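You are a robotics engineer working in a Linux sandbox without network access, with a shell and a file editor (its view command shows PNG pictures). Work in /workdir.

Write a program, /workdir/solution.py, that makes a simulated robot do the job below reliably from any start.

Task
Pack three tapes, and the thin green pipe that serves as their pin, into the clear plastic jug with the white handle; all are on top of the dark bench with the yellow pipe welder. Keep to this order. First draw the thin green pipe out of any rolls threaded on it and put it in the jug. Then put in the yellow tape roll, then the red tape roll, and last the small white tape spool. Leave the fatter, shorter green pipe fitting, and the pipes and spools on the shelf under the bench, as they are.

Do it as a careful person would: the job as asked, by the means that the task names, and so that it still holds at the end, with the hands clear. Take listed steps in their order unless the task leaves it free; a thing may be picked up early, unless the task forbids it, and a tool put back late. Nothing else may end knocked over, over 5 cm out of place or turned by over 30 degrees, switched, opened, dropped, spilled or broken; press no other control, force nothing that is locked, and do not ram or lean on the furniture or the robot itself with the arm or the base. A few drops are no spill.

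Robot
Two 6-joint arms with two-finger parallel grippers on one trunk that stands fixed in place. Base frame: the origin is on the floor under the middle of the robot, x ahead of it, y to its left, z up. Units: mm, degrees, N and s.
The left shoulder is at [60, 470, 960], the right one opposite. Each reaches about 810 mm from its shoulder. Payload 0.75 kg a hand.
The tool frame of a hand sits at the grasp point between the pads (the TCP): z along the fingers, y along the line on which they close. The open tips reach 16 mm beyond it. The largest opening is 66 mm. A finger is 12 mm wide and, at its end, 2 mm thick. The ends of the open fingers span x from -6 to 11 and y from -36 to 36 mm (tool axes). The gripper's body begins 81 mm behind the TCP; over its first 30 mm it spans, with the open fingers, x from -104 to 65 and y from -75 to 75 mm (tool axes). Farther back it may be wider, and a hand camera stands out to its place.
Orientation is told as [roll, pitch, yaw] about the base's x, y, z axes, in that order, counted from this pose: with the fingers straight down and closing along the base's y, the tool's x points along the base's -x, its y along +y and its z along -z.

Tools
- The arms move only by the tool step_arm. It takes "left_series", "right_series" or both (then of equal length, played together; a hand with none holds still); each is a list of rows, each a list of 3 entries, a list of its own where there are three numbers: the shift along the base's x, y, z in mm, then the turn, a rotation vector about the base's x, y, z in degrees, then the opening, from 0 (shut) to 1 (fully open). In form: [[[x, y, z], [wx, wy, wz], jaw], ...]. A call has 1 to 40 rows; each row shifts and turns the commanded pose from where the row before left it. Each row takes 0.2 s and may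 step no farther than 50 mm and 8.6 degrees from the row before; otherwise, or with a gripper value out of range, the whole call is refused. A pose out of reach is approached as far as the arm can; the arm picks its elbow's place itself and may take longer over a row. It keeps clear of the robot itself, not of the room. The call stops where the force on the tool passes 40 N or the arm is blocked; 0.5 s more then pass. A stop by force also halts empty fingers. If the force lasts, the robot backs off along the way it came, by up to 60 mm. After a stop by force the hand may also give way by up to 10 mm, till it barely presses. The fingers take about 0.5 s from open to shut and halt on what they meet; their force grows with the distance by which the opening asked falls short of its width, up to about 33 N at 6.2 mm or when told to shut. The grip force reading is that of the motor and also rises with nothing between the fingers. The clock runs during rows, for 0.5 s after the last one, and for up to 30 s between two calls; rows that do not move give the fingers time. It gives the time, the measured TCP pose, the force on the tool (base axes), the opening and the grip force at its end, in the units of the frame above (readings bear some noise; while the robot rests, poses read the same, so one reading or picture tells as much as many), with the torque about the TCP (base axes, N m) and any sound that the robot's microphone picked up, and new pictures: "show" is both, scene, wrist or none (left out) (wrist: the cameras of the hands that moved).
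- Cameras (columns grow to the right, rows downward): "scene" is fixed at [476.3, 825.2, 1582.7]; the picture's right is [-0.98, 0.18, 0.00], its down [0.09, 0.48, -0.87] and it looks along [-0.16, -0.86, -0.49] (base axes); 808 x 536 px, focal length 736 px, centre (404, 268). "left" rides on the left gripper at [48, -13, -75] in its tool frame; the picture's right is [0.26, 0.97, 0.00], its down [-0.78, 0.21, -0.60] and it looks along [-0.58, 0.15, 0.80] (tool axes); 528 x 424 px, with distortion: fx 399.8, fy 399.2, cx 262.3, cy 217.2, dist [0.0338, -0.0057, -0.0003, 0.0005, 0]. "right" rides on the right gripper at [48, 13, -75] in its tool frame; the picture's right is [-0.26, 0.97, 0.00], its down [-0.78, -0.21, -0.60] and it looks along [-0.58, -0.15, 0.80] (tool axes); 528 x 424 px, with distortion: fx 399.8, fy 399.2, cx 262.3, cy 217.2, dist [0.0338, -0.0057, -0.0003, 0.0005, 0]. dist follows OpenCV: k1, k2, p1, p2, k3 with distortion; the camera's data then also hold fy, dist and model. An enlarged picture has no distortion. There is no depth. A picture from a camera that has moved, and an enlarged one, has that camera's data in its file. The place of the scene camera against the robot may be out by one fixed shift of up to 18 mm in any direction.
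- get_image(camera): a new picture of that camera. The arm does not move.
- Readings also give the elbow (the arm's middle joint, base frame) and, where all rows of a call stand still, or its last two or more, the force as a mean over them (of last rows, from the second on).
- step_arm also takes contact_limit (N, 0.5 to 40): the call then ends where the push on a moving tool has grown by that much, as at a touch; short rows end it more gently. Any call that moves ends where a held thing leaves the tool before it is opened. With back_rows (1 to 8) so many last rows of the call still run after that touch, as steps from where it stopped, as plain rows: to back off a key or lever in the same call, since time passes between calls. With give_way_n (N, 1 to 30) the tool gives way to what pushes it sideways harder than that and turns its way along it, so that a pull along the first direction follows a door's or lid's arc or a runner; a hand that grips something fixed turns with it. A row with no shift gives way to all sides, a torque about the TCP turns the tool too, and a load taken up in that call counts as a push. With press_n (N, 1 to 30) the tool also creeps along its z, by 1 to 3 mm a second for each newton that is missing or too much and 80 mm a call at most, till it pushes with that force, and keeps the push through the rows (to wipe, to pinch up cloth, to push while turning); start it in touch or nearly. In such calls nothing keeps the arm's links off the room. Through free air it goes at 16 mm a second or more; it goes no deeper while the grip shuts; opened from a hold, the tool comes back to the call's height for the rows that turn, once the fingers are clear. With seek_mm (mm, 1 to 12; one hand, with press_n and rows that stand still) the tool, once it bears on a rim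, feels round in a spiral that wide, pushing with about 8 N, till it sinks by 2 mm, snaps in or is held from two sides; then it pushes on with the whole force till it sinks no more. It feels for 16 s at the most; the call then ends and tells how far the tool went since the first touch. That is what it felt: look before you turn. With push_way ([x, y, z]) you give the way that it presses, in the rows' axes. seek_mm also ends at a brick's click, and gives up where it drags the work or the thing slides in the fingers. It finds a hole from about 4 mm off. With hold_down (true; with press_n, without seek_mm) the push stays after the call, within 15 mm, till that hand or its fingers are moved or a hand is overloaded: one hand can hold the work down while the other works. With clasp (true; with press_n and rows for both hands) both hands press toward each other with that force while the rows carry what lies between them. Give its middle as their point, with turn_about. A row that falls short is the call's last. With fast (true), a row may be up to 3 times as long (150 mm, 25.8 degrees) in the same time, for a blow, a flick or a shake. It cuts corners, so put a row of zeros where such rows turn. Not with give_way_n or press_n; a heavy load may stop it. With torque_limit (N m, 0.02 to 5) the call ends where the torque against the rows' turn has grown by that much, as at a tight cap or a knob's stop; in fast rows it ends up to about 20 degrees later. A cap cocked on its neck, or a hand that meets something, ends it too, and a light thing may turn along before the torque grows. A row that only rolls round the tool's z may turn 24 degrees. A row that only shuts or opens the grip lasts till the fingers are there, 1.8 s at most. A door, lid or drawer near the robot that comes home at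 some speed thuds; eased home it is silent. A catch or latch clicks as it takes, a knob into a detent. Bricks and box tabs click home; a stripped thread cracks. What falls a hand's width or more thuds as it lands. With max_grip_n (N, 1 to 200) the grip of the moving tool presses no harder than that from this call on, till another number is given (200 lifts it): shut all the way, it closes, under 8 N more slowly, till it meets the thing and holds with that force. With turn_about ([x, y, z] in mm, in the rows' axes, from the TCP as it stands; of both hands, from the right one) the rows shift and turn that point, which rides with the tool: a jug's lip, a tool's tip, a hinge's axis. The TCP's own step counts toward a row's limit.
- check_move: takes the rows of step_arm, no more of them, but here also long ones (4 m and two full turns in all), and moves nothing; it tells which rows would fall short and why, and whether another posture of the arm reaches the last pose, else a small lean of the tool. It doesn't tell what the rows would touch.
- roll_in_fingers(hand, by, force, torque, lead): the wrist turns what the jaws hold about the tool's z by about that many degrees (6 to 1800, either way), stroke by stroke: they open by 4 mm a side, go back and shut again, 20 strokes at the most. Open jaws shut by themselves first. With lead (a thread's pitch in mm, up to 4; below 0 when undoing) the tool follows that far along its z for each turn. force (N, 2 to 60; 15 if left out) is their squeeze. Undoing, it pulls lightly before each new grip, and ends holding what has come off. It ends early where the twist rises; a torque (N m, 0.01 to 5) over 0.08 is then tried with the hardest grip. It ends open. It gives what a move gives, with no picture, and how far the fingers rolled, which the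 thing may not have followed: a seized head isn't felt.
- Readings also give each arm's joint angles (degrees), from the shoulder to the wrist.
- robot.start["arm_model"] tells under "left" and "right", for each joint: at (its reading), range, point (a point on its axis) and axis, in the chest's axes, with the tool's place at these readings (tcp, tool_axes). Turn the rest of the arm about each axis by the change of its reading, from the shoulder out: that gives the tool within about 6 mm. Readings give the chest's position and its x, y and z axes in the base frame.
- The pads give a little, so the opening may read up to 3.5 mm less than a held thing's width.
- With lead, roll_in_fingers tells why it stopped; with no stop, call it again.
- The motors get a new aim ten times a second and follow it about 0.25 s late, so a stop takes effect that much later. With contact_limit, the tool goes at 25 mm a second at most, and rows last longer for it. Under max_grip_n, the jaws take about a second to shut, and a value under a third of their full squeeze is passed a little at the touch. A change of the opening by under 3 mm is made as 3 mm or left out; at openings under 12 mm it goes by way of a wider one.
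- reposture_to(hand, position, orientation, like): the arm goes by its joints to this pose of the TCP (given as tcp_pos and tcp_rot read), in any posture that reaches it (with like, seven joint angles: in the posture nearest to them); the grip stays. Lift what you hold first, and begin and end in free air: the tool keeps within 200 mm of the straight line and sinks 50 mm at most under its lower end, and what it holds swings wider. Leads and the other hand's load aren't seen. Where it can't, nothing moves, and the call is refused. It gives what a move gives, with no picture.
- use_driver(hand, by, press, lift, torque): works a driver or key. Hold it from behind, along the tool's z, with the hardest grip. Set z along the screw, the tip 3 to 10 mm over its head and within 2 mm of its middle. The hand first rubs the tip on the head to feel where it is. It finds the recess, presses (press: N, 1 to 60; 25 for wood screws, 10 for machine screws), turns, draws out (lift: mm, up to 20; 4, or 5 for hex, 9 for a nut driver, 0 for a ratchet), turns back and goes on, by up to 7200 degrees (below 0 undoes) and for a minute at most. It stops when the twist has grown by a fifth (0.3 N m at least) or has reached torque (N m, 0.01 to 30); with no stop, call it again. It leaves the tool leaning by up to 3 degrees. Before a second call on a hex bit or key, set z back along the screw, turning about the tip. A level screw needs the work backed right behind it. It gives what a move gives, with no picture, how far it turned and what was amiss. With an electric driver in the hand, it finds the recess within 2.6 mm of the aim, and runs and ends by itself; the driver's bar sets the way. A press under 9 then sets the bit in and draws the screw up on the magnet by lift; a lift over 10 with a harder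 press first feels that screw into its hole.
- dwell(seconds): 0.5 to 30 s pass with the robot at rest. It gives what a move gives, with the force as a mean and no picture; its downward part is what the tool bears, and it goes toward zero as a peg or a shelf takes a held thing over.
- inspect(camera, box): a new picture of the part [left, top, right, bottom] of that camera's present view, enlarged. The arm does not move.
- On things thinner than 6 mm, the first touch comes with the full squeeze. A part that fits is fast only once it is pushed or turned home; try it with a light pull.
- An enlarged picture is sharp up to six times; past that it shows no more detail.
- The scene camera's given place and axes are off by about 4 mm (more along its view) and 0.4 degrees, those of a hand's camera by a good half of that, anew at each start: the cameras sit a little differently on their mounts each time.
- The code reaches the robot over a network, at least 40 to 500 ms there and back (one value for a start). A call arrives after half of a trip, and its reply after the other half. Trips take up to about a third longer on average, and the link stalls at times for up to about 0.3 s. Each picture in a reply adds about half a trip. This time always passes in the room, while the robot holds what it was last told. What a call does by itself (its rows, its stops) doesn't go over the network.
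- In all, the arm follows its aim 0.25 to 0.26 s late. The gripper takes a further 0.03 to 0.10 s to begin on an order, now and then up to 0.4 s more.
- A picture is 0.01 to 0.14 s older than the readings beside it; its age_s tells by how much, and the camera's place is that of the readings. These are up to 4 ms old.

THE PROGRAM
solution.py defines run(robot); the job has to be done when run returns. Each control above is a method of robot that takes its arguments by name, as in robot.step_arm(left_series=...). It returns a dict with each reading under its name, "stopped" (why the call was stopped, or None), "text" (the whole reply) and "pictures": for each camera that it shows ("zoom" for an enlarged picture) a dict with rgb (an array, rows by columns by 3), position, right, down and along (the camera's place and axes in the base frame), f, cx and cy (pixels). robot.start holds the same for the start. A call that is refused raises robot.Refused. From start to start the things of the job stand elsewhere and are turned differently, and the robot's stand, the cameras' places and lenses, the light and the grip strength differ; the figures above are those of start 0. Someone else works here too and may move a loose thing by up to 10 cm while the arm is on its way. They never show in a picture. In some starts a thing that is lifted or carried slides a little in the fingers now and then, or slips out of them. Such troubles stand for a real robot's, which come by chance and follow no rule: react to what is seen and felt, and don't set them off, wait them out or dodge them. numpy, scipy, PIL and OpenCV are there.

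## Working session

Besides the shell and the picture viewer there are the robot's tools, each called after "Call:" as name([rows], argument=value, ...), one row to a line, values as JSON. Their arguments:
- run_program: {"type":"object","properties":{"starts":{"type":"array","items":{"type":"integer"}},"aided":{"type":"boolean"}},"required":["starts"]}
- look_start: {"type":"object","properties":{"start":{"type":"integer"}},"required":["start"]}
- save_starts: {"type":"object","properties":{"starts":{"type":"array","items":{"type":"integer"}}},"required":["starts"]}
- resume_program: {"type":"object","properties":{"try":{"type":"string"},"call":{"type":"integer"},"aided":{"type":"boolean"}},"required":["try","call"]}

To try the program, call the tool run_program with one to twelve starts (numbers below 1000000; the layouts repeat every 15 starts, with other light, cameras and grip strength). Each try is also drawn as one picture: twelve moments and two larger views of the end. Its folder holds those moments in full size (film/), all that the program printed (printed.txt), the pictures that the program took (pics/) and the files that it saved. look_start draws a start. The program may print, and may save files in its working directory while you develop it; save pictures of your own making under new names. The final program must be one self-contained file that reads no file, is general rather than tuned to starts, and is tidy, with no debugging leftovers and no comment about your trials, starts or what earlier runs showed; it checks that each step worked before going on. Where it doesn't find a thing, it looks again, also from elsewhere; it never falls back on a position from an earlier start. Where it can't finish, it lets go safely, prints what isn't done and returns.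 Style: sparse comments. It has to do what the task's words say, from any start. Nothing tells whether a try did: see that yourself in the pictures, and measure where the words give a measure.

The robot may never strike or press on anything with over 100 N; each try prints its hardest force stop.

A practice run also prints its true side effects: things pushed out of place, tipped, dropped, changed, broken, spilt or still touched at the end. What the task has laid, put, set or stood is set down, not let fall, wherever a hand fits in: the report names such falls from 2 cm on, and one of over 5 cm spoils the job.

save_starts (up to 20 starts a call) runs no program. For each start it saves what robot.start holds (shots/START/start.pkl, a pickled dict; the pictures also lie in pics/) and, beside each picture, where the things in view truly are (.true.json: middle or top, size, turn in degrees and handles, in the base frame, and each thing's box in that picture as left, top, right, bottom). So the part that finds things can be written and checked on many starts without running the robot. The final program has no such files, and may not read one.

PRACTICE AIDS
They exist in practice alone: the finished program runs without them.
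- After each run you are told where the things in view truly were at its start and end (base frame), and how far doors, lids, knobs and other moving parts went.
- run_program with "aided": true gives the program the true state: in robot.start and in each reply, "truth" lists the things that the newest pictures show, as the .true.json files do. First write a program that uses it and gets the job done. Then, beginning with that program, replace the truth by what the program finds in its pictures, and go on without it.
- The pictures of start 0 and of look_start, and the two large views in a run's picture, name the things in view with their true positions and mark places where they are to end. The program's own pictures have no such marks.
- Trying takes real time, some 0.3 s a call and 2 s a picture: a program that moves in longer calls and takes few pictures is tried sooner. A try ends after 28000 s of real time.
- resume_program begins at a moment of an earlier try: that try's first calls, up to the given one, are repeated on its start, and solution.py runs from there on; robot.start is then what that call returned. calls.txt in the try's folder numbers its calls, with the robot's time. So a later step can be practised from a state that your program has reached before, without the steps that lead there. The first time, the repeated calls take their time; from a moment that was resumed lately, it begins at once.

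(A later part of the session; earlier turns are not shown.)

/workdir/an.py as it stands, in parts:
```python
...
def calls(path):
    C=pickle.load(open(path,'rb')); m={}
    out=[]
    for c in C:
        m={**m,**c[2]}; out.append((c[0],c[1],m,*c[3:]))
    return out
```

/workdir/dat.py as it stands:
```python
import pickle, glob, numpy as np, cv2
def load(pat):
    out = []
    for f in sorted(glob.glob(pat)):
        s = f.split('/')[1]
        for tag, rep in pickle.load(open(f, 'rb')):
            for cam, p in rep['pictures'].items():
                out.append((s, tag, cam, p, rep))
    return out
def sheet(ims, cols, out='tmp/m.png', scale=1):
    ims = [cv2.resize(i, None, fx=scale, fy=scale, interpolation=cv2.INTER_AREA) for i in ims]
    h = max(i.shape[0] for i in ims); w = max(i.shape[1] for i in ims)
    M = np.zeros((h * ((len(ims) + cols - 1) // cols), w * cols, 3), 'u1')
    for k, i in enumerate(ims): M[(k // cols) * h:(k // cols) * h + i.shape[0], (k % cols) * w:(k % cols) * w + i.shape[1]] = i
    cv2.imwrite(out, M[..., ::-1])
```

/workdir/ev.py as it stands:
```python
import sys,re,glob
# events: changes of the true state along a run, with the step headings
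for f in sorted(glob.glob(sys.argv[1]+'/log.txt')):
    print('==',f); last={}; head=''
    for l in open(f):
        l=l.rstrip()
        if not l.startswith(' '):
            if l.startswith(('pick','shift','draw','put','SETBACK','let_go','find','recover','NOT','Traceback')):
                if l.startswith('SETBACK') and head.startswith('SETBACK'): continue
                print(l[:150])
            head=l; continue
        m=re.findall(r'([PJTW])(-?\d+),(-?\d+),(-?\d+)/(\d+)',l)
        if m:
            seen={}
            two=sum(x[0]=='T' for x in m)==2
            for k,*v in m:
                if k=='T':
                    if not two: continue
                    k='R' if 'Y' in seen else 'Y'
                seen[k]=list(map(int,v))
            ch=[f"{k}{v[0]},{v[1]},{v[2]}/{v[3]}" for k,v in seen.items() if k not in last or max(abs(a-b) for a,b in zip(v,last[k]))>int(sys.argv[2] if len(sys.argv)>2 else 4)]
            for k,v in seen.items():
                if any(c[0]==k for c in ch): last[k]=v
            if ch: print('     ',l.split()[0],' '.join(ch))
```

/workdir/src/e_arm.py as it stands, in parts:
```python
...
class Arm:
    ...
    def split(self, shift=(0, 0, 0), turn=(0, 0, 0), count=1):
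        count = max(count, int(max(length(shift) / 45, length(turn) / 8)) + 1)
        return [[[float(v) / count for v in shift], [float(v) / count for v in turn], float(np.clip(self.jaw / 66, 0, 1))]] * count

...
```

Call:
run_program(starts=[21,5,4,8], aided=true)

```text
start 21: the program ran to its end; ended at 63 s after 53 calls; force stops 2, the hardest at 40 N; side effects: nipple is still touched; picture: runs/011_start21/film.png
truly, at the start (base frame, mm): short water pipe middle [338.0, -140.0, 915.0], turned -90.0 degrees; plastic jug middle [335.0, 30.0, 935.0], turned 144.0 degrees; insulating tape middle [340.0, -140.0, 904.0], turned 90.0 degrees; insulating tape middle [340.0, -140.0, 885.0], turned 90.0 degrees; thread tape middle [338.0, -140.0, 868.0], turned 90.0 degrees; pipe socket fitting middle [388.0, -300.0, 908.0], turned -90.0 degrees; plumbing rag middle [312.0, -499.0, 869.0], its own corners [[311.0, -448.0, 861.0], [308.0, -454.0, 862.0], [287.0, -464.0, 861.0], [275.0, -457.0, 861.0]], 28% lying open; test pump lever middle [488.0, -646.0, 1131.0], turned to -0.0 degrees (shut 0.0, open 26.0); pipe welder middle [508.0, -50.0, 906.0], turned -90.0 degrees
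truly, at the end (base frame, mm): short water pipe middle [338.0, -133.0, 1007.0], turned -92.0 degrees; plastic jug middle [335.0, 30.0, 935.0], turned 144.0 degrees; insulating tape middle [343.0, -140.0, 904.0], turned 91.0 degrees; insulating tape middle [343.0, -139.0, 885.0], turned 91.0 degrees; thread tape middle [341.0, -139.0, 868.0], turned 91.0 degrees; pipe socket fitting middle [388.0, -300.0, 908.0], turned -90.0 degrees; pipe welder middle [508.0, -50.0, 906.0], turned -90.0 degrees; pipe welder switch middle [450.0, 75.0, 903.0], turned to -0.0 degrees (shut 0.0, open 50.0); plumbing rag middle [312.0, -499.0, 869.0], its own corners [[311.0, -448.0, 861.0], [308.0, -454.0, 862.0], [287.0, -464.0, 861.0], [275.0, -457.0, 861.0]], 28% lying open
truly, parts that move: test pump lever turns from 0 (shut) to 26 (open) degrees: -0 at the start, -0 to -0 on the way, -0 at the end; pipe welder switch turns from 0 (shut) to 50 (open) degrees: -0 at the start, -0 to -0 on the way, -0 at the end
ution.py", line 559, in send
    raise Setback(f"the {self.side} arm was stopped: {stopped}")
<run_path>.Setback: the left arm was stopped: stopped in row 3 (left hand): the force on the tool passed its limit at 40 N (the readings are from after the stop); the commanded pose is now the measured one

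start 5: the program ran to its end; ended at 224 s after 156 calls; force stops 4, the hardest at 41 N; side effects: none; picture: runs/011_start5/film.png
truly, at the start (base frame, mm): short water pipe middle [488.0, -140.0, 915.0], turned -90.0 degrees; plastic jug middle [461.0, 33.0, 935.0], turned 8.0 degrees; insulating tape middle [490.0, -140.0, 904.0], turned 90.0 degrees; insulating tape middle [490.0, -140.0, 885.0], turned 90.0 degrees; thread tape middle [488.0, -140.0, 868.0], turned 90.0 degrees; pipe socket fitting middle [538.0, -300.0, 908.0], turned -90.0 degrees
truly, at the end (base frame, mm): short water pipe middle [474.0, -216.0, 915.0], turned -98.0 degrees; plastic jug middle [509.0, -21.0, 935.0], turned 6.0 degrees; insulating tape middle [494.0, -7.0, 892.0], turned 1.0 degrees; insulating tape middle [490.0, -13.0, 873.0], turned 7.0 degrees; thread tape middle [473.0, -216.0, 869.0], turned 82.0 degrees; pipe socket fitting middle [538.0, -300.0, 908.0], turned -90.0 degrees; pipe welder switch middle [600.0, 75.0, 903.0], turned to -0.0 degrees (shut 0.0, open 50.0); pipe welder middle [658.0, -50.0, 906.0], turned -90.0 degrees; plumbing rag middle [462.0, -499.0, 869.0], its own corners [[461.0, -448.0, 861.0], [458.0, -454.0, 862.0], [437.0, -464.0, 861.0], [425.0, -457.0, 861.0]], 28% lying open
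truly, parts that move: pipe welder switch turns from 0 (shut) to 50 (open) degrees: -0 at the start, -0 to -0 on the way, -0 at the end; test pump lever turns from 0 (shut) to 26 (open) degrees: -0 at the start, -0 to -0 on the way, -0 at the end; hose seals drawer slides from 0 (shut) to 179 (open) mm: 0 at the start, 0 to 0 on the way, 0 at the end
solution.py:578: RuntimeWarning: invalid value encountered in scalar power
  while done + count < len(way) and count < (gap[done:done + count + 1].min() / 17) ** 2.5:

start 4: the program ran to its end; ended at 214 s after 138 calls; force stops 0; side effects: none; picture: runs/011_start4/film.png
truly, at the start (base frame, mm): short water pipe middle [439.0, -190.0, 915.0], turned -90.0 degrees; plastic jug middle [437.0, -55.0, 935.0], turned 94.0 degrees; insulating tape middle [440.0, -190.0, 904.0], turned 90.0 degrees; insulating tape middle [440.0, -190.0, 885.0], turned 90.0 degrees; thread tape middle [438.0, -190.0, 868.0], turned 90.0 degrees; pipe socket fitting middle [488.0, -350.0, 908.0], turned -90.0 degrees; plumbing rag middle [412.0, -548.0, 869.0], its own corners [[411.0, -498.0, 861.0], [408.0, -504.0, 862.0], [387.0, -514.0, 861.0], [376.0, -507.0, 861.0]], 28% lying open
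truly, at the end (base frame, mm): short water pipe middle [440.0, -86.0, 919.0], turned -101.0 degrees; plastic jug middle [440.0, -53.0, 935.0], turned 97.0 degrees; insulating tape middle [436.0, -91.0, 908.0], turned 63.0 degrees; insulating tape middle [434.0, -91.0, 889.0], turned 73.0 degrees; thread tape middle [440.0, -88.0, 872.0], turned 80.0 degrees; pipe welder switch middle [550.0, 25.0, 903.0], turned to -0.0 degrees (shut 0.0, open 50.0); pipe socket fitting middle [488.0, -350.0, 908.0], turned -90.0 degrees; pipe welder middle [608.0, -100.0, 906.0], turned -90.0 degrees; pipe welder cord middle [747.0, 106.0, 877.0]; plumbing rag middle [412.0, -548.0, 869.0], its own corners [[411.0, -498.0, 861.0], [408.0, -504.0, 862.0], [387.0, -514.0, 861.0], [376.0, -507.0, 861.0]], 28% lying open
truly, parts that move: pipe welder switch turns from 0 (shut) to 50 (open) degrees: -0 at the start, -0 to -0 on the way, -0 at the end; hose seals drawer slides from 0 (shut) to 179 (open) mm: 0 at the start, 0 to 0 on the way, 0 at the end
solution.py:578: RuntimeWarning: invalid value encountered in scalar power
  while done + count < len(way) and count < (gap[done:done + count + 1].min() / 17) ** 2.5:

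start 8: the program ran to its end; ended at 122 s after 110 calls; force stops 1, the hardest at 40 N; side effects: nipple on the floor; thread tape on the floor; insulating tape on the floor; picture: runs/011_start8/film.png
truly, at the start (base frame, mm): short water pipe middle [388.0, -140.0, 915.0], turned -90.0 degrees; plastic jug middle [370.0, 59.0, 935.0], turned 95.0 degrees; insulating tape middle [390.0, -140.0, 904.0], turned 90.0 degrees; insulating tape middle [390.0, -140.0, 885.0], turned 90.0 degrees; thread tape middle [388.0, -140.0, 868.0], turned 90.0 degrees; pipe socket fitting middle [438.0, -300.0, 908.0], turned -90.0 degrees; plumbing rag middle [362.0, -499.0, 869.0], its own corners [[361.0, -448.0, 861.0], [358.0, -454.0, 862.0], [337.0, -464.0, 861.0], [325.0, -457.0, 861.0]], 28% lying open
truly, at the end (base frame, mm): plastic jug middle [370.0, 59.0, 935.0], turned 95.0 degrees; pipe socket fitting middle [438.0, -300.0, 908.0], turned -90.0 degrees; pipe welder middle [558.0, -50.0, 906.0], turned -90.0 degrees; pipe welder switch middle [500.0, 75.0, 903.0], turned to -0.0 degrees (shut 0.0, open 50.0); plumbing rag middle [362.0, -499.0, 869.0], its own corners [[361.0, -448.0, 861.0], [358.0, -454.0, 862.0], [337.0, -464.0, 861.0], [325.0, -457.0, 861.0]], 28% lying open
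truly, parts that move: pipe welder switch turns from 0 (shut) to 50 (open) degrees: -0 at the start, -0 to -0 on the way, -0 at the end
solution.py:578: RuntimeWarning: invalid value encountered in scalar power
  while done + count < len(way) and count < (gap[done:done + count + 1].min() / 17) ** 2.5:
arget, turn, distance)))
                ~~~~~~~~~^^^^^^^^^^^^^^^^^^^^^^^^^^^^^^^^^^^^^^^^^^^^
  File "solution.py", line 736, in best
    raise Setback(f"the {arm.side} hand finds no pose that is free and within reach")
<run_path>.Setback: the right hand finds no pose that is free and within reach
```

```bash
cd /workdir; python3 ev.py 'runs/011*' 4 | cut -c1-130 | head -120
```

```text
== runs/011_start21/log.txt
      3 P338,-140,915/0 J335,30,935/0 Y340,-140,904/0 R340,-140,885/0 W338,-140,868/0
draw_pipe right left
pick right pipe <lambda>
      37 P341,-137,920/2
      42 P340,-135,932/2
      45 P341,-135,937/1
      48 P338,-132,998/1
SETBACK in settle the left arm was stopped: stopped in row 3 (left hand): the force on the tool passed its limit at 40 N (the read
      51 P338,-132,1003/1
Traceback (most recent call last):
Traceback (most recent call last):
== runs/011_start4/log.txt
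      3 P439,-190,915/0 J437,-55,935/0 Y440,-190,904/0 R440,-190,885/0 W438,-190,868/0
pick right pipe <lambda>
SETBACK in move_stack the right hand finds no pose that is free and within reach
      15 P437,-188,933/3 Y440,-189,923/2 R440,-189,904/2 W439,-189,886/2
      22 P442,-189,915/1 Y450,-189,904/0 R445,-189,885/0 W443,-189,868/0
pick right pipe <lambda>
SETBACK in move_stack the right hand finds no pose that is free and within reach
      34 P440,-188,933/3 Y443,-188,922/2 R444,-189,903/2 W442,-190,886/2
      40 P449,-191,915/1 Y451,-190,904/0 R451,-192,885/0 W450,-192,868/0
pick right yellow <lambda>
      52 P459,-187,915/1 Y459,-186,904/0 R461,-187,885/0 W459,-187,868/0
SETBACK in pick the fingers missed the yellow one
      57 P469,-170,918/9 Y467,-164,907/11 R474,-172,889/10 W475,-174,871/8
      64 P477,-173,915/1 Y473,-179,904/0 R479,-175,885/0 W478,-174,868/0
pick right yellow <lambda>
      75 P482,-166,915/2 Y478,-172,905/0 R484,-168,886/0 W482,-167,868/0
put_in_jug right yellow
      88 P463,-63,1057/11 Y456,-69,1047/7 R461,-70,1028/7 W457,-70,1010/8
      93 P464,-61,984/12 Y458,-68,974/8 R463,-69,955/8 W458,-69,937/9
let_go right 30.1
      98 P440,-86,919/2 Y436,-91,908/0 R434,-91,889/0 W440,-88,872/0
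pick left red <lambda>
SETBACK in approach the left hand finds no pose that is free and within reach
pick left red <lambda>
SETBACK in approach the left hand finds no pose that is free and within reach
pick left white <lambda>
SETBACK in approach the left hand finds no pose that is free and within reach
pick left white <lambda>
SETBACK in approach the left hand finds no pose that is free and within reach
== runs/011_start5/log.txt
      2 P488,-140,915/0 J461,33,935/0 Y490,-140,904/0 R490,-140,885/0 W488,-140,868/0
pick right pipe <lambda>
let_go right 40
      20 P447,-178,915/0 Y446,-174,904/0 R449,-178,885/0 W447,-178,868/0
draw_pipe right left
SETBACK in settle the left arm was stopped: stopped in row 3 (left hand): the force on the tool passed its limit at 40 N (the read
draw_pipe right left
SETBACK in approach the left arm was stopped: stopped in row 6 (left hand): the force on the tool passed its limit at 40 N (the re
pick right yellow <lambda>
SETBACK in settle the right arm was stopped: stopped in row 3 (right hand): the force on the tool passed its limit at 40 N (the re
      79 J510,-23,935/0
pick right yellow <lambda>
      89 P454,-182,916/7
SETBACK in settle the right arm was stopped: stopped in row 3 (right hand): the force on the tool passed its limit at 41 N (the re
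      98 P448,-179,915/0
pick right red <lambda>
SETBACK in approach the right hand finds no pose that is free and within reach
pick right red <lambda>
SETBACK in approach the right hand finds no pose that is free and within reach
pick right white <lambda>
      127 P440,-178,915/1 Y439,-171,905/2 R442,-177,886/2 W439,-178,869/2
put_in_jug right white
      143 P474,-216,915/0 Y487,-13,1091/13 R489,-13,1072/13 W473,-216,869/2
      147 Y482,-11,1042/13 R485,-11,1023/13
let_go right 66
      152 Y494,-7,892/0 R490,-13,873/0
== runs/011_start8/log.txt
      3 P388,-140,915/0 J370,59,935/0 Y390,-140,904/0 R390,-140,885/0 W388,-140,868/0
draw_pipe right left
pick right pipe <lambda>
SETBACK in approach the right hand finds no pose that is free and within reach
      24 Y390,-133,904/0
draw_pipe right left
pick right pipe <lambda>
      42 Y395,-132,905/2
      55 R393,-139,887/5 W391,-140,870/5
      58 P393,-138,918/4 Y396,-132,906/7
      65 R392,-143,890/10 W390,-144,872/10
SETBACK in draw_pipe the right arm was stopped: stopped in row 3 (right hand): the force on the tool passed its limit at 40 N (the
      71 P388,-140,923/14 Y390,-138,909/17 R387,-148,893/17 W385,-152,875/17
      82 P387,-154,917/3 Y388,-157,904/0 R388,-160,885/0 W386,-153,868/0
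pick right yellow <lambda>
      91 P381,-134,917/3 Y382,-137,904/0 R382,-140,885/0 W380,-132,868/0
      95 P349,-124,917/3 Y350,-126,904/0 R349,-129,885/0 W349,-121,868/0
      98 P327,-123,917/3 Y328,-126,904/0 R326,-128,885/0 W327,-121,868/0
      102 P306,-122,917/3 Y306,-125,904/0 R305,-128,885/0 W306,-120,868/0
SETBACK in approach the yellow one is not where it was seen
      103 P299,-122,917/3 Y299,-125,904/1 R297,-127,885/1 W300,-120,868/1
      110 P270,-182,20/99 Y139,-114,55/180 R288,-199,30/90 W304,-217,28/100
SETBACK in watch the right hand finds no pose that is free and within reach
Traceback (most recent call last):
Traceback (most recent call last):
```

```bash
cd /workdir; grep -v "^settle\|^travel" runs/011_start8/log.txt | sed -n 24,75p | tr -s ' ' | cut -c1-150
```

```text
approach right pipe <lambda>
SETBACK in approach the right hand finds no pose that is free and within reach
SETBACK in pick the right hand finds no pose that is free and within reach
SETBACK in draw_pipe the right hand finds no pose that is free and within reach
 16 get_image {'camera': 'scene'} P389,-139,915/1 J370,59,935/0 T391,-140,904/1 T391,-140,886/1 W389,-140,868/1
 17 l 22.3 2 [0. 0. 0.] -> [ 382.3 -137.2 929.5] [ 6.2 -66.7 -29.3] F [ 3. -20. 21.] w 44.3 
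 18 l 24.1 6 [ 0.9 -3.3 81.9] -> [ 380.4 -131.3 933.3] [ 4.4 -62.5 -26.3] F [-1. 3. -8.] w 42.8 
 19 r 25.3 2 [0. 0. 0.] -> [ 266.6 -263.4 1088.8] [ 0.4 -15.6 45.3] F [4. 8. 6.] w 43.9 
 20 r 27.1 6 [ 6. 5.9 47.1] -> [ 271. -259.4 1140.4] [ 0.6 -15.9 45.3] F [ -7. -7. -11.] w 43.9 
watch left [ 389. -139. 915.]
 21 l 28.4 3 [-40.8 9.6 40.7] -> [ 343.3 -125.8 983. ] [ 4.9 -62.9 -26.6] F [ 6. -26. -3.] w 65.9 
 22 l 31.3 11 [-38.5 89.8 93.1] -> [ 302.6 -40.1 1079.7] [ 15.1 -41.5 -36.3] F [-0. 1. -8.] w 65.9 
 23 l 33.3 7 [ 6.8 47.7 9.2] -> [ 311.9 9.3 1089.7] [ -0.4 -15.7 -60.5] F [ 1. -2. -7.] w 65.9 
 24 get_image {'camera': 'left'} P389,-139,915/0 J370,59,935/0 T390,-133,904/0 T391,-139,885/0 W389,-139,868/0
watch right [ 389. -139. 915.]
 25 r 34.7 3 [ -7.2 -3.2 -49.6] -> [ 266.1 -259.7 1087.4] [ 0.1 -15.1 45.3] F [10. 7. 8.] w 65.9 
 26 r 35.5 1 [12.3 7.3 -0.9] -> [ 271.3 -255.7 1087.1] [ 0.1 -16.2 45. ] F [-9. -8. -7.] w 65.9 
 27 get_image {'camera': 'right'} P389,-139,915/0 J370,59,935/0 T390,-133,904/0 T391,-139,885/0 W389,-139,868/0
arrangement
 => arrangement (right [0. 0. 0.])
draw_pipe right left
approach left yellow choices
 28 l 39.5 11 [-67. -76.9 -29.6] -> [ 243. -63.8 1080.8] [ 21.7 -60.7 -33.5] F [-0. -5. 6.] w 46.1 
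 29 l 42.5 11 [ 84.4 -56.6 -105.5] -> [ 325.1 -116.2 975.8] [ -4.6 -75.2 -10.2] F [ 0. -6. 4.] w 46.1 
 30 l 43.2 1 [ 11.8 -4.3 -23.1] -> [ 336.1 -117.4 947.1] [ 2.2 -73.8 -17.2] F [-5. 23. 2.] w 46.1 
 31 l 44.0 1 [ 0.8 -3.5 5.7] -> [ 337.4 -122.7 952.1] [ 0.2 -73.8 -15.4] F [-4. 24. 3.] w 46.1 
 32 get_image {'camera': 'left'} P389,-139,915/0 J370,59,935/0 T390,-133,904/0 T391,-139,885/0 W389,-139,868/0
 33 l 45.4 3 [ 22.7 -4. -13.8] -> [ 360.3 -127.9 937. ] [ -1. -73.9 -13.9] F [-6. 24. 3.] w 46.1 
 34 get_image {'camera': 'left'} P389,-139,915/0 J370,59,935/0 T390,-133,904/0 T391,-139,885/0 W389,-139,868/0
 35 l 46.5 2 [10.6 -1.9 -5.3] -> [ 369.6 -131.5 933.7] [ -0.5 -74. -14.5] F [-7. 26. 3.] w 46.1 
 36 l 47.5 2 [10.4 -0.7 -7.6] -> [ 380.1 -133.9 931.2] [ -1.1 -74.4 -14.1] F [-8. 25. 6.] w 46.1 
 37 l 48.4 1 [ -0.9 4.7 -12.9] -> [ 380.5 -133.3 930.1] [ 5.8 -75. -21.3] F [ 2. -14. 9.] w 46.1 
 => approach ([ 380. -132.4 926.1] R(-14,73))
 38 l 49.4 2 [ -0.8 2.3 -19.1] -> [ 380.6 -133.3 929.8] [ 7.3 -75. -22.8] F [-0. -7. 16.] w 46.1 
 39 l 50.4 2 [ -0.7 1.8 -14.9] -> [ 380.7 -133.2 929.5] [ 10. -75. -25.6] F [ 1. -16. 22.] w 46.1 
pick right pipe <lambda>
approach right pipe <lambda>
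 40 r 53.7 13 [116.1 59. -58. ] -> [ 391.2 -198.2 1028.8] [ 1. -35. 89.8] F [-12. -7. -3.] w 38.2 
 41 r 54.7 2 [ -2.6 33.2 -16.6] -> [ 388.5 -164.8 1014.1] [ 0.1 -35.3 89.8] F [-7. -5. 0.] w 38.2 
 42 get_image {'camera': 'right'} P390,-138,915/1 J370,59,935/0 T395,-132,905/2 T392,-138,886/2 W390,-139,868/1
 43 r 56.1 3 [ -3.5 10.4 -33.8] -> [ 388.7 -153. 984.8] [ 0.6 -34.6 89.3] F [ 2. -1. 7.] w 38.2 
 44 r 56.9 1 [6.1 4.6 9.9] -> [ 389.9 -150.1 987.6] [ -0.2 -34.9 90.2] F [-12. -9. -2.] w 38.2 
 45 get_image {'camera': 'right'} P391,-138,915/2 J370,59,935/0 T395,-132,905/3 T392,-138,886/2 W390,-139,868/1
 46 r 58.2 3 [ -3.9 1.5 -18.7] -> [ 389.8 -146.8 975.5] [ 0.1 -35. 90.1] F [ 3. -1. 5.] w 38.2 
 47 r 59.2 2 [ 1. 6.2 -9.3] -> [ 390.1 -140.9 965.8] [ 0.3 -34.9 90. ] F [ 1. -2. 5.] w 38.2 
 => approach ([ 391. -140.5 966.3] R(90,34))
 48 r 60.3 2 [0. 0. 0.] -> [ 391. -140.7 965.3] [ 0. -34.9 90.1] F [ 1. -2. 5.] w 19.1 
 49 r 61.3 2 [ 5.8 3.9 27.7] -> [ 391.7 -140.4 966.3] [ -0.4 -34.7 90.6] F [ -8. -5. -14.] w 19.1 
 50 get_image {'camera': 'scene'} P391,-137,916/2 J370,59,935/0 T395,-131,905/3 T392,-138,886/3
 51 r 62.4 2 [0.7 0.7 4.7] -> [ 393.4 -140.2 967.6] [ -1.1 -34.7 91. ] F [-10. -4. -17.] w 18.7 
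 52 get_image {'camera': 'scene'} P392,-137,917/2 J370,59,935/0 T396,-131,905/4 T393,-138,887/4 W391,-139,869/4
 53 l 63.5 2 [-1.4 0.3 -8.5] -> [ 382.4 -132.1 929.5] [ 11.7 -75.2 -27.2] F [-0. -5. 25.] w 46.4 
```

```bash
cd /workdir; grep -v "^settle\|^travel" runs/011_start8/log.txt | sed -n 76,98p | tr -s ' ' | cut -c1-150; cat > crop.py <<'E'
import sys,json,numpy as np,cv2
from dat import sheet
run,cam,x,y,z,half=sys.argv[1],sys.argv[2],*map(float,sys.argv[3:7]); ims=[]
for k in sys.argv[7:]:
    f=f'runs/{run}/pics/{int(k):03d}_{cam}'; im=cv2.imread(f+'.png')[...,::-1]; j=json.load(open(f+'.json'))
    q=np.array([j[a] for a in('right','down','along')])@(np.array([x,y,z])-j['position']); u=j['cx']+j['f']*q[0]/q[2]; v=j['cy']+j['f']*q[1]/q[2]; h=half*j['f']/q[2]; s=160/h
    c=cv2.warpAffine(im,np.array([[s,0,160-s*u],[0,s,160-s*v]]),(320,320),flags=cv2.INTER_CUBIC); c=(255*(c/255)**.6).astype('u1'); cv2.putText(c,k,(3,15),0,.5,(255,0,255)); ims.append(c)
sheet(ims,min(4,len(ims)))
E
ls runs/011_start8/pics | grep scene.png | tr '\n' ' '; cat runs/011_start8/pics/050_scene.json; python3 crop.py 011_start8 scene 390 -140 930 90 16 50 55 58 62 65 68 71
```

```text
 54 r 64.5 2 [-0.6 0.4 4.7] -> [ 394.1 -139.7 968.3] [ -1.2 -34.8 91. ] F [ -4. -3. -20.] w 18.7 
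 55 get_image {'camera': 'scene'} P392,-137,918/3 J370,59,935/0 T396,-131,906/5 T393,-139,887/5 W391,-140,870/5
 56 l 65.7 2 [-1.5 0.3 -8.5] -> [ 382.5 -132.4 929.6] [ 10.7 -75.1 -26.1] F [-6. 26. 28.] w 46.4 
 57 r 66.7 2 [-0.9 0.2 4.7] -> [ 394.5 -139.5 969.6] [ -1.3 -34.9 91.1] F [ 1. 3. -21.] w 18.7 
 58 get_image {'camera': 'scene'} P393,-138,918/4 J370,59,935/0 T396,-132,906/7 T393,-140,888/7 W391,-141,871/6
 59 r 68.0 2 [-1. 0.1 4.7] -> [ 394.4 -139.4 970.1] [ -0.8 -34.9 90.4] F [ 2. 3. -24.] w 18.7 
 60 get_image {'camera': 'scene'} P392,-138,919/5 J370,59,935/0 T396,-133,907/8 T393,-141,888/7 W391,-142,871/7
 61 l 69.0 2 [-1.2 0.7 -8.5] -> [ 381.7 -132.9 929.5] [ 10.6 -75.1 -26.1] F [-5. 20. 31.] w 46.1 
 62 r 70.0 2 [-0.9 -0.1 4.7] -> [ 393.4 -139.1 971.2] [ -0.8 -35. 90.6] F [ 5. 4. -26.] w 18.7 
 63 get_image {'camera': 'scene'} P392,-138,920/6 J370,59,935/0 T395,-133,907/9 T392,-142,889/9 W390,-143,872/9
 64 r 71.1 2 [-0.4 -0.1 4.7] -> [ 393.3 -138.9 971.6] [ -0.8 -35.1 90.8] F [ 12. 11. -25.] w 18.7 
 65 get_image {'camera': 'scene'} P391,-139,921/7 J370,59,935/0 T394,-134,907/10 T392,-143,890/10 W390,-144,872/10
 66 r 72.3 2 [-0.3 -0.2 4.7] -> [ 393.1 -138.8 972.1] [ -0.6 -35.2 90.5] F [ 9. 8. -29.] w 18.7 
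 67 get_image {'camera': 'scene'} P391,-139,921/7 J370,59,935/0 T394,-134,908/11 T391,-143,890/11 W390,-145,872/10
 68 r 73.4 2 [-0.2 -0.3 4.7] -> [ 392.4 -138.9 972.7] [ -0.3 -35.2 90.3] F [ 8. 9. -34.] w 18.7 
 69 get_image {'camera': 'scene'} P390,-139,921/8 J370,59,935/0 T393,-135,908/11 T391,-144,890/11 W389,-146,873/11
 70 r 74.6 5 [-2.2 -2.4 37.6] -> [ 391. -137.2 978.7] [ 0.9 -35.1 89.7] F [8. 4. 5.] w 18.4 stopped in row 3 (right hand): the force on the tool passe
SETBACK in draw_pipe the right arm was stopped: stopped in row 3 (right hand): the force on the tool passed its limit at 40 N (the readings are from a
 71 get_image {'camera': 'scene'} P388,-140,923/14 J370,59,935/0 T390,-138,909/17 T387,-148,893/17 W385,-152,875/17
 72 l 75.7 2 [0. 0. 0.] -> [ 376.2 -137. 929.8] [ 10.9 -75.2 -27.2] F [ 3. -15. -1.] w 43.6 
 73 l 77.5 6 [ 0.7 -2.8 81.2] -> [ 383.3 -138.9 953.1] [ 11.8 -73.6 -27. ] F [ 3. -5. -20.] w 43.9 
 74 r 78.7 2 [0. 0. 0.] -> [ 392.2 -137.7 978.6] [ 1. -35.3 88.9] F [6. 2. 5.] w 44.3 
 75 r 80.3 5 [ 0.8 0.5 61.8] -> [ 391.2 -136.3 1024.2] [ 1.1 -34.8 89.4] F [ 0. 0. -9.] w 44.3 
000_scene.png 019_scene.png 060_scene.png 062_scene.png 065_scene.png 068_scene.png 070_scene.png 073_scene.png 075_scene.png 077_scene.png 079_scene.png 081_scene.png 118_scene.png cat: runs/011_start8/pics/050_scene.json: No such file or directory
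[ WARN:0@0.010] global loadsave.cpp:275 findDecoder imread_('runs/011_start8/pics/016_scene.png'): can't open/read file: check file path/integrity
Traceback (most recent call last):
  File "/workdir/crop.py", line 5, in <module>
    f=f'runs/{run}/pics/{int(k):03d}_{cam}'; im=cv2.imread(f+'.png')[...,::-1]; j=json.load(open(f+'.json'))
                                                ~~~~~~~~~~~~~~~~~~~~^^^^^^^^^^
TypeError: 'NoneType' object is not subscriptable
```

```bash
cd /workdir; head -22 runs/011_start8/calls.txt | cut -c1-100; ls runs/011_start8/pics | grep png | tr '\n' ' '; python3 crop.py 011_start8 scene 390 -140 930 90 19 60 65 70 75 79 81
```

```text
1 4.1 s step_arm
2 4.9 s step_arm
3 5.0 s get_image
4 7.3 s step_arm
5 7.4 s get_image
6 13.8 s step_arm
7 15.0 s step_arm
8 15.1 s get_image
9 16.3 s step_arm
10 16.4 s get_image
11 17.4 s step_arm
12 18.4 s step_arm
13 19.2 s step_arm
14 20.2 s step_arm
15 21.2 s step_arm
16 21.3 s get_image
17 22.3 s step_arm
18 24.1 s step_arm
19 25.3 s step_arm
20 27.1 s step_arm
21 28.4 s step_arm
22 31.3 s step_arm
000_left.png 000_right.png 000_scene.png 003_left.png 006_right.png 010_left.png 012_left.png 019_scene.png 029_left.png 032_right.png 038_left.png 041_left.png 050_right.png 054_right.png 060_scene.png 062_scene.png 065_scene.png 068_scene.png 070_scene.png 073_scene.png 075_scene.png 077_scene.png 079_scene.png 081_scene.png 094_left.png 097_right.png 105_right.png 110_right.png 113_right.png 117_right.png 118_scene.png 126_left.png 
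```

View /workdir/tmp/m.png

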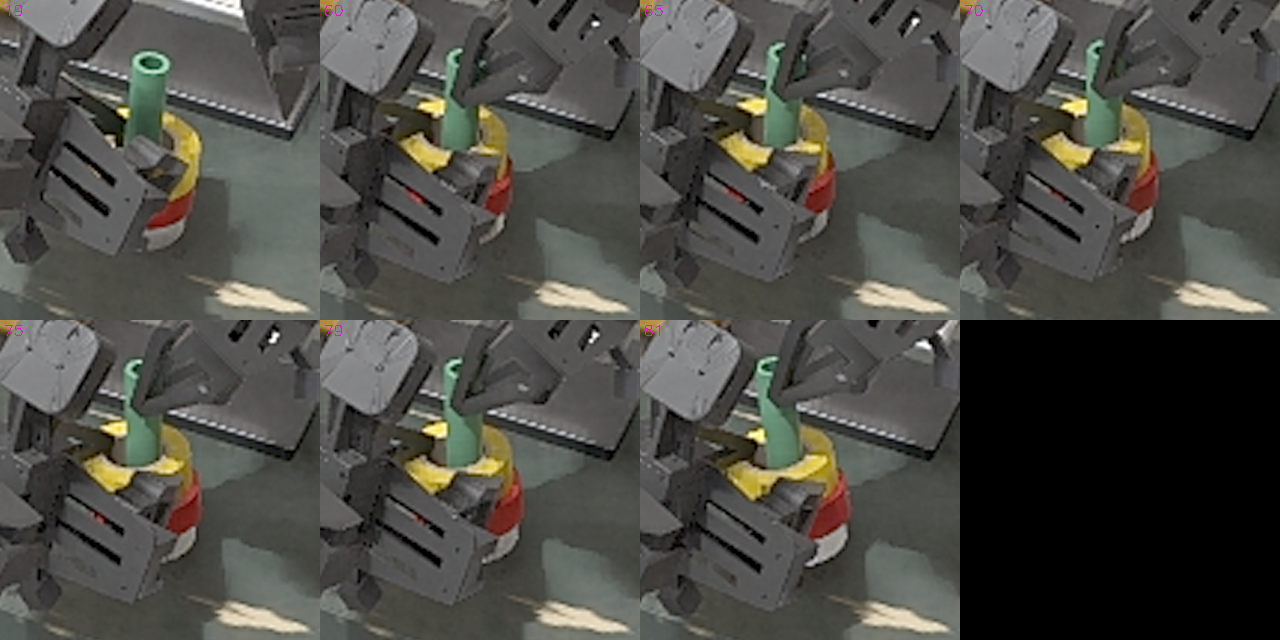

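```bash
cd /workdir; grep -v "^settle\|^travel" runs/011_start21/log.txt | sed -n '/=> approach/,$p' | tr -s ' ' | sed "s/get_image {'camera': //; s/J[0-9,/]* //" | cut -c1-130 | head -52
```

```text
 => approach ([ 331.4 -137.9 927.4] R(-14,65))
 14 l 22.3 2 [ -1.3 5.9 -25.7] -> [ 331.9 -136.5 920.8] [ 3.4 -66.1 -18.7] F [ 1. -12. 11.] w 45.9 
 15 l 23.7 2 [ -0.8 1.7 -14. ] -> [ 331.8 -136.7 920.1] [ 4.9 -66.5 -20.4] F [-1. -2. 16.] w 46.2 
pick right pipe <lambda>
approach right pipe <lambda>
 16 r 27.0 12 [96.4 85.9 19.9] -> [ 321.9 -185.9 1109.6] [ 9.7 -10.4 101.2] F [-12. -8. -9.] w 37.9 
 17 r 29.8 10 [ 98.2 21.8 -99.2] -> [ 420.1 -163.3 1009.1] [ 0.2 -36.4 164.5] F [-23. -13. -7.] w 37.9 
 18 r 31.3 4 [-62.6 15.6 14.5] -> [ 360.8 -148.3 1012.1] [ 0.5 -36. 165.5] F [19. 14. 3.] w 37.9 
 19 'right'} P339,-140,915/0 T341,-140,904/1 T341,-140,885/1 W339,-140,868/0
 20 r 32.9 3 [ -8.7 4.8 -24.6] -> [ 351.1 -144.3 988.2] [ 0.2 -34.8 164.6] F [19. 12. 1.] w 37.9 
 21 'right'} P339,-140,915/0 T341,-140,904/1 T341,-140,885/1 W339,-140,868/0
 22 r 34.5 3 [ -4.8 2.4 -12.2] -> [ 346.3 -141.8 977. ] [ -0.1 -34.7 165.1] F [18. 12. 1.] w 37.9 
 23 r 35.6 2 [ -4.9 1.2 -10.8] -> [ 341.6 -140.8 966.5] [ 0.3 -34.9 164.7] F [15. 11. 1.] w 37.9 
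 => approach ([ 341.4 -140.6 966.3] R(165,35))
 24 r 36.9 2 [0. 0. 0.] -> [ 341.4 -140.9 966.3] [ 0.1 -34.9 165.1] F [14. 10. 1.] w 19.2 
 25 r 38.0 2 [4. 3.3 8.1] -> [ 341.9 -140.7 966.4] [ 0.3 -34.6 164.7] F [ -4. -6. -11.] w 19.0 
 26 'scene'} P340,-138,916/3 T341,-139,905/1 T341,-139,886/1 W339,-140,868/1
 27 r 39.4 2 [-0. 0.3 3.4] -> [ 343.1 -140.7 967.4] [ 0.3 -34.2 164.8] F [ -7. -6. -15.] w 19.0 
 28 'scene'} P341,-137,916/2 T342,-139,905/1 T342,-139,886/1 W340,-139,868/1
 29 l 40.8 2 [-1.4 0.6 -8. ] -> [ 333.7 -135.8 920.3] [ 6.4 -66.5 -21.8] F [-4. 23. 18.] w 46.3 
 30 r 41.9 2 [-0.9 0.2 3.4] -> [ 343.4 -140.4 968.2] [ 0.1 -34.1 165. ] F [ 5. 2. -10.] w 19.0 
 31 'scene'} P341,-137,917/2 T343,-138,905/1 T343,-139,886/1 W341,-139,868/1
 32 l 43.2 2 [-1.7 0.4 -8. ] -> [ 334. -136.5 920.5] [ 5.3 -66.4 -20.4] F [-0. 0. 22.] w 46.8 
 33 r 44.3 2 [-1. 0.2 3.4] -> [ 343.7 -140.6 968.9] [ -0.1 -34.1 165. ] F [ 7. 3. -12.] w 19.0 
 34 'scene'} P342,-137,918/2 T343,-138,904/1 T343,-139,885/1 W341,-139,868/0
 35 l 45.7 2 [-1.9 0.8 -8. ] -> [ 334.2 -136.5 920.5] [ 5. -66.4 -20. ] F [-0. 4. 26.] w 46.8 
 36 r 46.8 2 [-1.2 0.2 3.4] -> [ 343.3 -140.5 971. ] [ -0.3 -34.2 165.2] F [ 14. 7. -10.] w 19.0 
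 37 'scene'} P341,-137,920/2 T343,-138,904/1 T343,-139,885/1 W341,-138,868/1
 38 l 48.2 2 [-1.9 0.8 -8. ] -> [ 334.2 -136.5 920.5] [ 4.5 -66.5 -19.5] F [ 4. -16. 31.] w 46.9 
 39 r 49.3 2 [-0.9 0.3 3.4] -> [ 343. -140.6 974.1] [ -0.6 -34.1 165.3] F [ 8. 3. -12.] w 19.0 
 40 'scene'} P341,-137,924/2 T343,-138,904/1 T343,-139,885/1 W341,-138,868/1
 41 r 50.8 2 [-0.7 0.3 3.4] -> [ 341.2 -140.1 982.5] [ -1.4 -34.4 165.7] F [ 0. -2. -11.] w 19.0 
 42 'scene'} P340,-135,932/2 T343,-138,904/1 T343,-138,885/1 W341,-138,868/1
 43 l 52.2 2 [-1.9 0.8 -8. ] -> [ 334.3 -136.6 920.5] [ 3.8 -66.6 -18.9] F [ 3. -12. 34.] w 47.3 
 44 r 53.4 2 [ 0.5 -0.3 3.4] -> [ 341.1 -140.1 987.7] [ -1.6 -34.5 166. ] F [ -3. -4. -12.] w 19.0 
 45 'scene'} P341,-135,937/1 T343,-138,904/1 T343,-138,885/1 W341,-138,868/1
 46 r 55.0 3 [ 1.3 -0.1 8.7] -> [ 341.9 -140.3 1014.1] [ -0.5 -34.7 165.4] F [-16. -14. -7.] w 18.8 
 47 r 56.6 5 [-0.3 -0.5 32.2] -> [ 340.2 -137.1 1048.5] [ -1.3 -35. 166.4] F [-16. -12. -7.] w 18.6 
 48 'left'} P338,-132,998/1 T343,-138,904/1 T343,-139,885/1 W341,-138,868/0
 49 l 58.8 6 [ 9. -15.4 142.3] -> [ 331.1 -140.7 935.5] [ -4.7 -62.9 -9.5] F [ -3. 24. -20.] w 46.8 
 50 l 59.9 5 [-29.6 12.8 21.2] -> [ 325. -140.2 939.2] [ -1.6 -64. -13.4] F [-7. 30. -1.] w 46.1 stopped in row 3 (left hand): the
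SETBACK in settle the left arm was stopped: stopped in row 3 (left hand): the force on the tool passed its limit at 40 N (the read
SETBACK in draw_pipe the left arm was stopped: stopped in row 3 (left hand): the force on the tool passed its limit at 40 N (the r
 51 'scene'} P338,-132,1003/1 T343,-140,904/0 T343,-139,885/0 W341,-139,868/0
 52 l 61.3 2 [0. 0. 0.] -> [ 326.8 -140. 939.3] [ -1.8 -63.9 -13. ] F [-6. 28. 0.] w 43.1 
 53 l 62.5 6 [ 0.1 -0.5 65.2] -> [ 326.4 -140.8 944.2] [ -4. -62.5 -10.3] F [ 3. -15. 3.] w 43.1 stopped in row 3 (left hand): the
Traceback (most recent call last):
 File "solution.py", line 901, in run
 self.draw_pipe(arm, world.other(arm))
 ~~~~~~~~~~~~~~^^^^^^^^^^^^^^^^^^^^^^^
 File "solution.py", line 967, in g
 r = f(self, *a, **k)
```

```bash
cd /workdir; ls runs/011_start21/pics | grep scene.png | tr '\n' ' '; k=$(ls runs/011_start21/pics | grep scene.png | tail -1 | cut -c1-3); k2=$(ls runs/011_start21/pics | grep scene.png | tail -2 | head -1| cut -c1-3); python3 crop.py 011_start21 scene 340 -140 1020 190 $k2 $k; python3 - <<'E'
import cv2
m=cv2.imread('/workdir/tmp/m.png'); cv2.imwrite('/workdir/tmp/m.png',cv2.resize(m,None,fx=1.6,fy=1.6,interpolation=cv2.INTER_CUBIC))
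E
```

```text
000_scene.png 032_scene.png 034_scene.png 037_scene.png 040_scene.png 043_scene.png 046_scene.png 048_scene.png 051_scene.png 058_scene.png 
```

View /workdir/runs/011_start21/film.png

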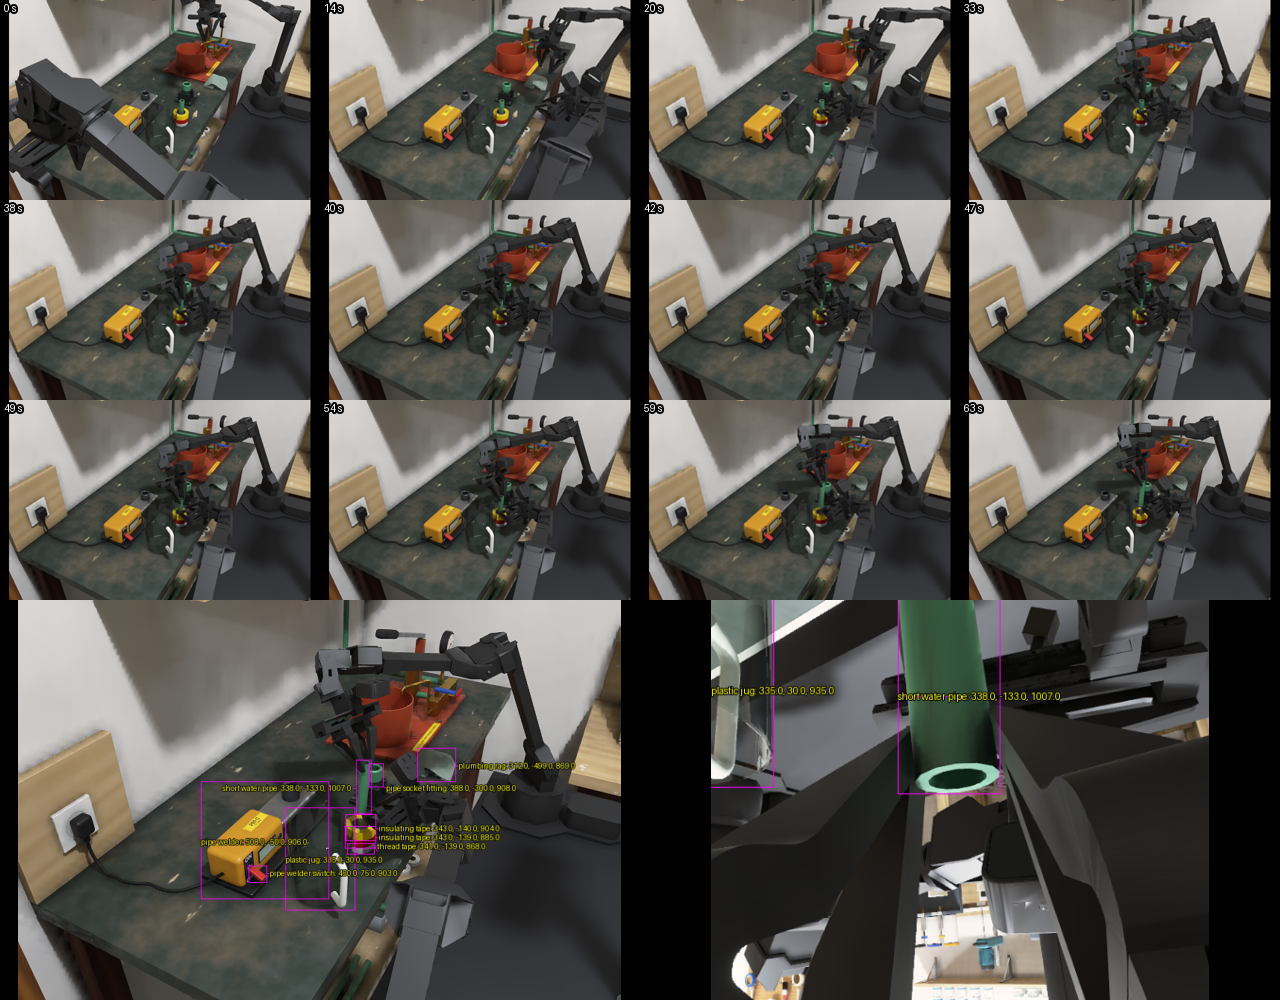

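```bash
cd /workdir; python3 - <<'E'
from an import *
C=calls('runs/011_start21/calls.pkl')
for k in (13,15,43,49,50,52,53): print(k,C[k][2]['left_joint angles'],C[k][2]['left_moment'],C[k][2]['left_elbow'])
print([l for l in C[49][2]['text'].split('\n') if not l.startswith(('left_','right_'))])
for r in C[49][1]['left_series']: print(np.array(r[0]),np.array(r[1]))
import cv2,glob
f=sorted(glob.glob('runs/011_start21/film/*')); print(f)
a=cv2.imread(f[11]); print(a.shape); cv2.imwrite('tmp/m.png',cv2.resize((255*(a[80:400,330:650]/255)**.6).astype('u1'),None,fx=2.5,fy=2.5,interpolation=cv2.INTER_CUBIC))
E
```

```text
13 [80.3, 54.1, 0.0, 51.1, -70.5, 61.5, 94.7] [0.16, -0.09, 0.29] [106.8, 196.1, 1088.1]
15 [80.4, 54.7, 0.0, 51.7, -71.8, 61.2, 94.3] [0.34, -0.12, 0.13] [107.0, 195.2, 1084.9]
43 [80.2, 55.1, 0.0, 51.0, -71.7, 61.6, 94.6] [1.01, -0.41, 0.41] [108.1, 194.0, 1083.0]
49 [80.1, 54.9, 0.0, 46.2, -65.2, 63.1, 91.4] [-0.54, -0.06, -0.27] [108.1, 195.2, 1083.9]
50 [80.8, 53.8, 0.0, 48.1, -66.7, 63.0, 91.3] [0.15, -0.15, 0.21] [105.1, 195.9, 1088.9]
52 [80.6, 53.9, 0.0, 48.0, -66.6, 63.0, 91.3] [0.12, -0.06, 0.35] [105.1, 195.9, 1088.9]
53 [80.5, 54.0, 0.0, 45.9, -64.1, 63.9, 89.8] [0.05, 0.12, 0.07] [106.2, 195.8, 1088.1]
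['time_s: 58.8', "left joints allow a turn about the tool's z of: [260.0, -80.0]", 'chest position: [0.1, -0.0, 960.2]', 'chest axes: [[1.0, 0.0, 0.0], [0.0, 1.0, 0.0], [0.0, 0.0, 1.0]]']
[ 3.7 -3.6 26.6] [-1.3 -1.7 -0.4]
[ 3.7 -3.6 26.6] [-1.3 -1.7 -0.4]
[ 3.7 -3.6 26.6] [-1.3 -1.7 -0.4]
[-0.1 -4.7 40.9] [-3.5 -0.2  0.1]
[-0.9  0.1 10.8] [-0.4  0.3  0.1]
[-0.9  0.1 10.8] [-0.4  0.3  0.1]
['runs/011_start21/film/00_0s.png', 'runs/011_start21/film/01_14s.png', 'runs/011_start21/film/02_20s.png', 'runs/011_start21/film/03_33s.png', 'runs/011_start21/film/04_38s.png', 'runs/011_start21/film/05_40s.png', 'runs/011_start21/film/06_42s.png', 'runs/011_start21/film/07_47s.png', 'runs/011_start21/film/08_49s.png', 'runs/011_start21/film/09_54s.png', 'runs/011_start21/film/10_59s.png', 'runs/011_start21/film/11_63s.png']
(400, 640, 3)
```

View /workdir/tmp/m.png

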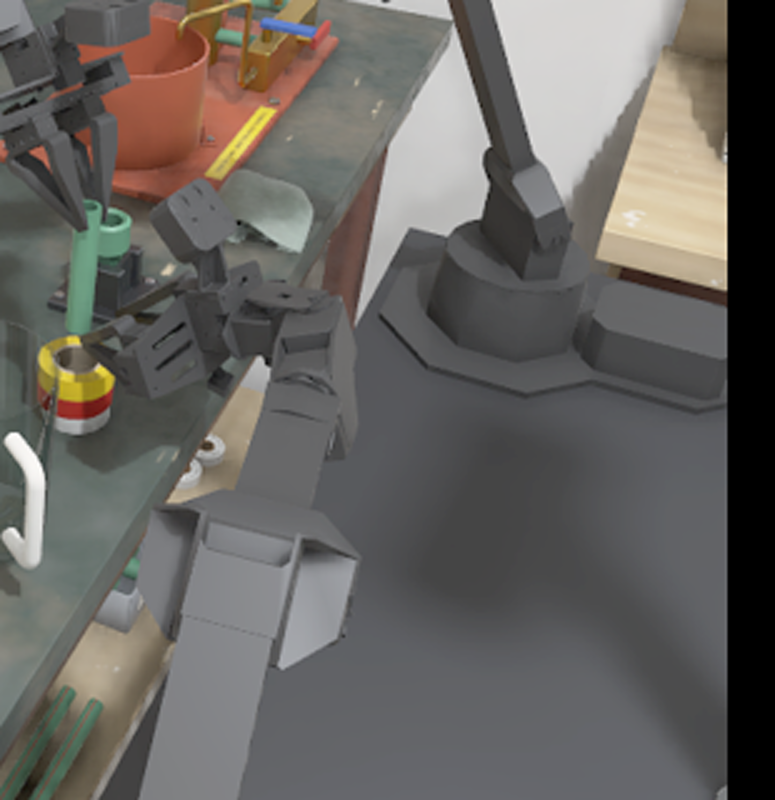

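```bash
cd /workdir; cat > rec.py <<'E'
import glob,pickle,json,sys,time,os,cv2,numpy as np
def pictures(run):
    """(call number, camera, picture with rgb, merged reply, loads) for every picture of a run"""
    C=pickle.load(open(f'{run}/calls.pkl','rb')); files=sorted(glob.glob(f'{run}/pics/*.png')); m={}; out=[]
    first={os.path.basename(f)[4:-4]:f for f in files if os.path.basename(f).startswith('000')}
    rest=[f for f in files if not os.path.basename(f).startswith('000')]
    for k,c in enumerate(C):
        m={**m,**c[2]}
        for cam,pic in c[2].get('pictures',{}).items():
            if k and not rest: break
            f=first[cam] if k==0 else rest.pop(0)
            assert f.endswith(cam+'.png'),(f,cam,k)
            out.append((k,c[1].get('camera',cam),{**pic,'rgb':cv2.imread(f)[...,::-1].copy()},m,c[4],c[3]))
    return out
def truth(rep):
    from scipy.spatial.transform import Rotation as Ro
    o={}
    for t in rep.get('truth',[]):
        c=np.array(t['centre'],float); yaw=t.get('yaw',0); R=Ro.from_euler('z',yaw,degrees=True).as_matrix(); tilt=t.get('tilt',0)
        if t['name']=='plastic jug': o['jug']=(c-22*R[:,0],R,tilt)
        if t['name']=='short water pipe': o['pipe']=(c,R,tilt)
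        if t['name']=='insulating tape': o['red' if 'yellow' in o else 'yellow']=(c+[0,0,.4],R,tilt)
        if t['name']=='thread tape': o['white']=(c,R,tilt)
        if t['name']=='pipe socket fitting': o['fitting']=(c,R,tilt)
    if 'red' not in o: o.pop('yellow',None)
    return o
E
python3 - <<'E'
import sys; sys.path.insert(0,'/workdir')
from rec import *
from dat import sheet
ims=[]
for run in ('011_start21','011_start5','011_start4','011_start8'):
    P=pictures('runs/'+run)
    for k,cam,pic,rep,*_ in [p for p in P if p[0]==0 and p[1]=='right']+[p for p in P if p[0]>0][:2]:
        im=(255*(pic['rgb']/255)**.75).astype('u1'); cv2.putText(im,f'{run} {k} {cam}',(3,15),0,.5,(255,0,255)); ims.append(im)
sheet(ims,3,scale=.72)
E
```

```text
(no output)
```

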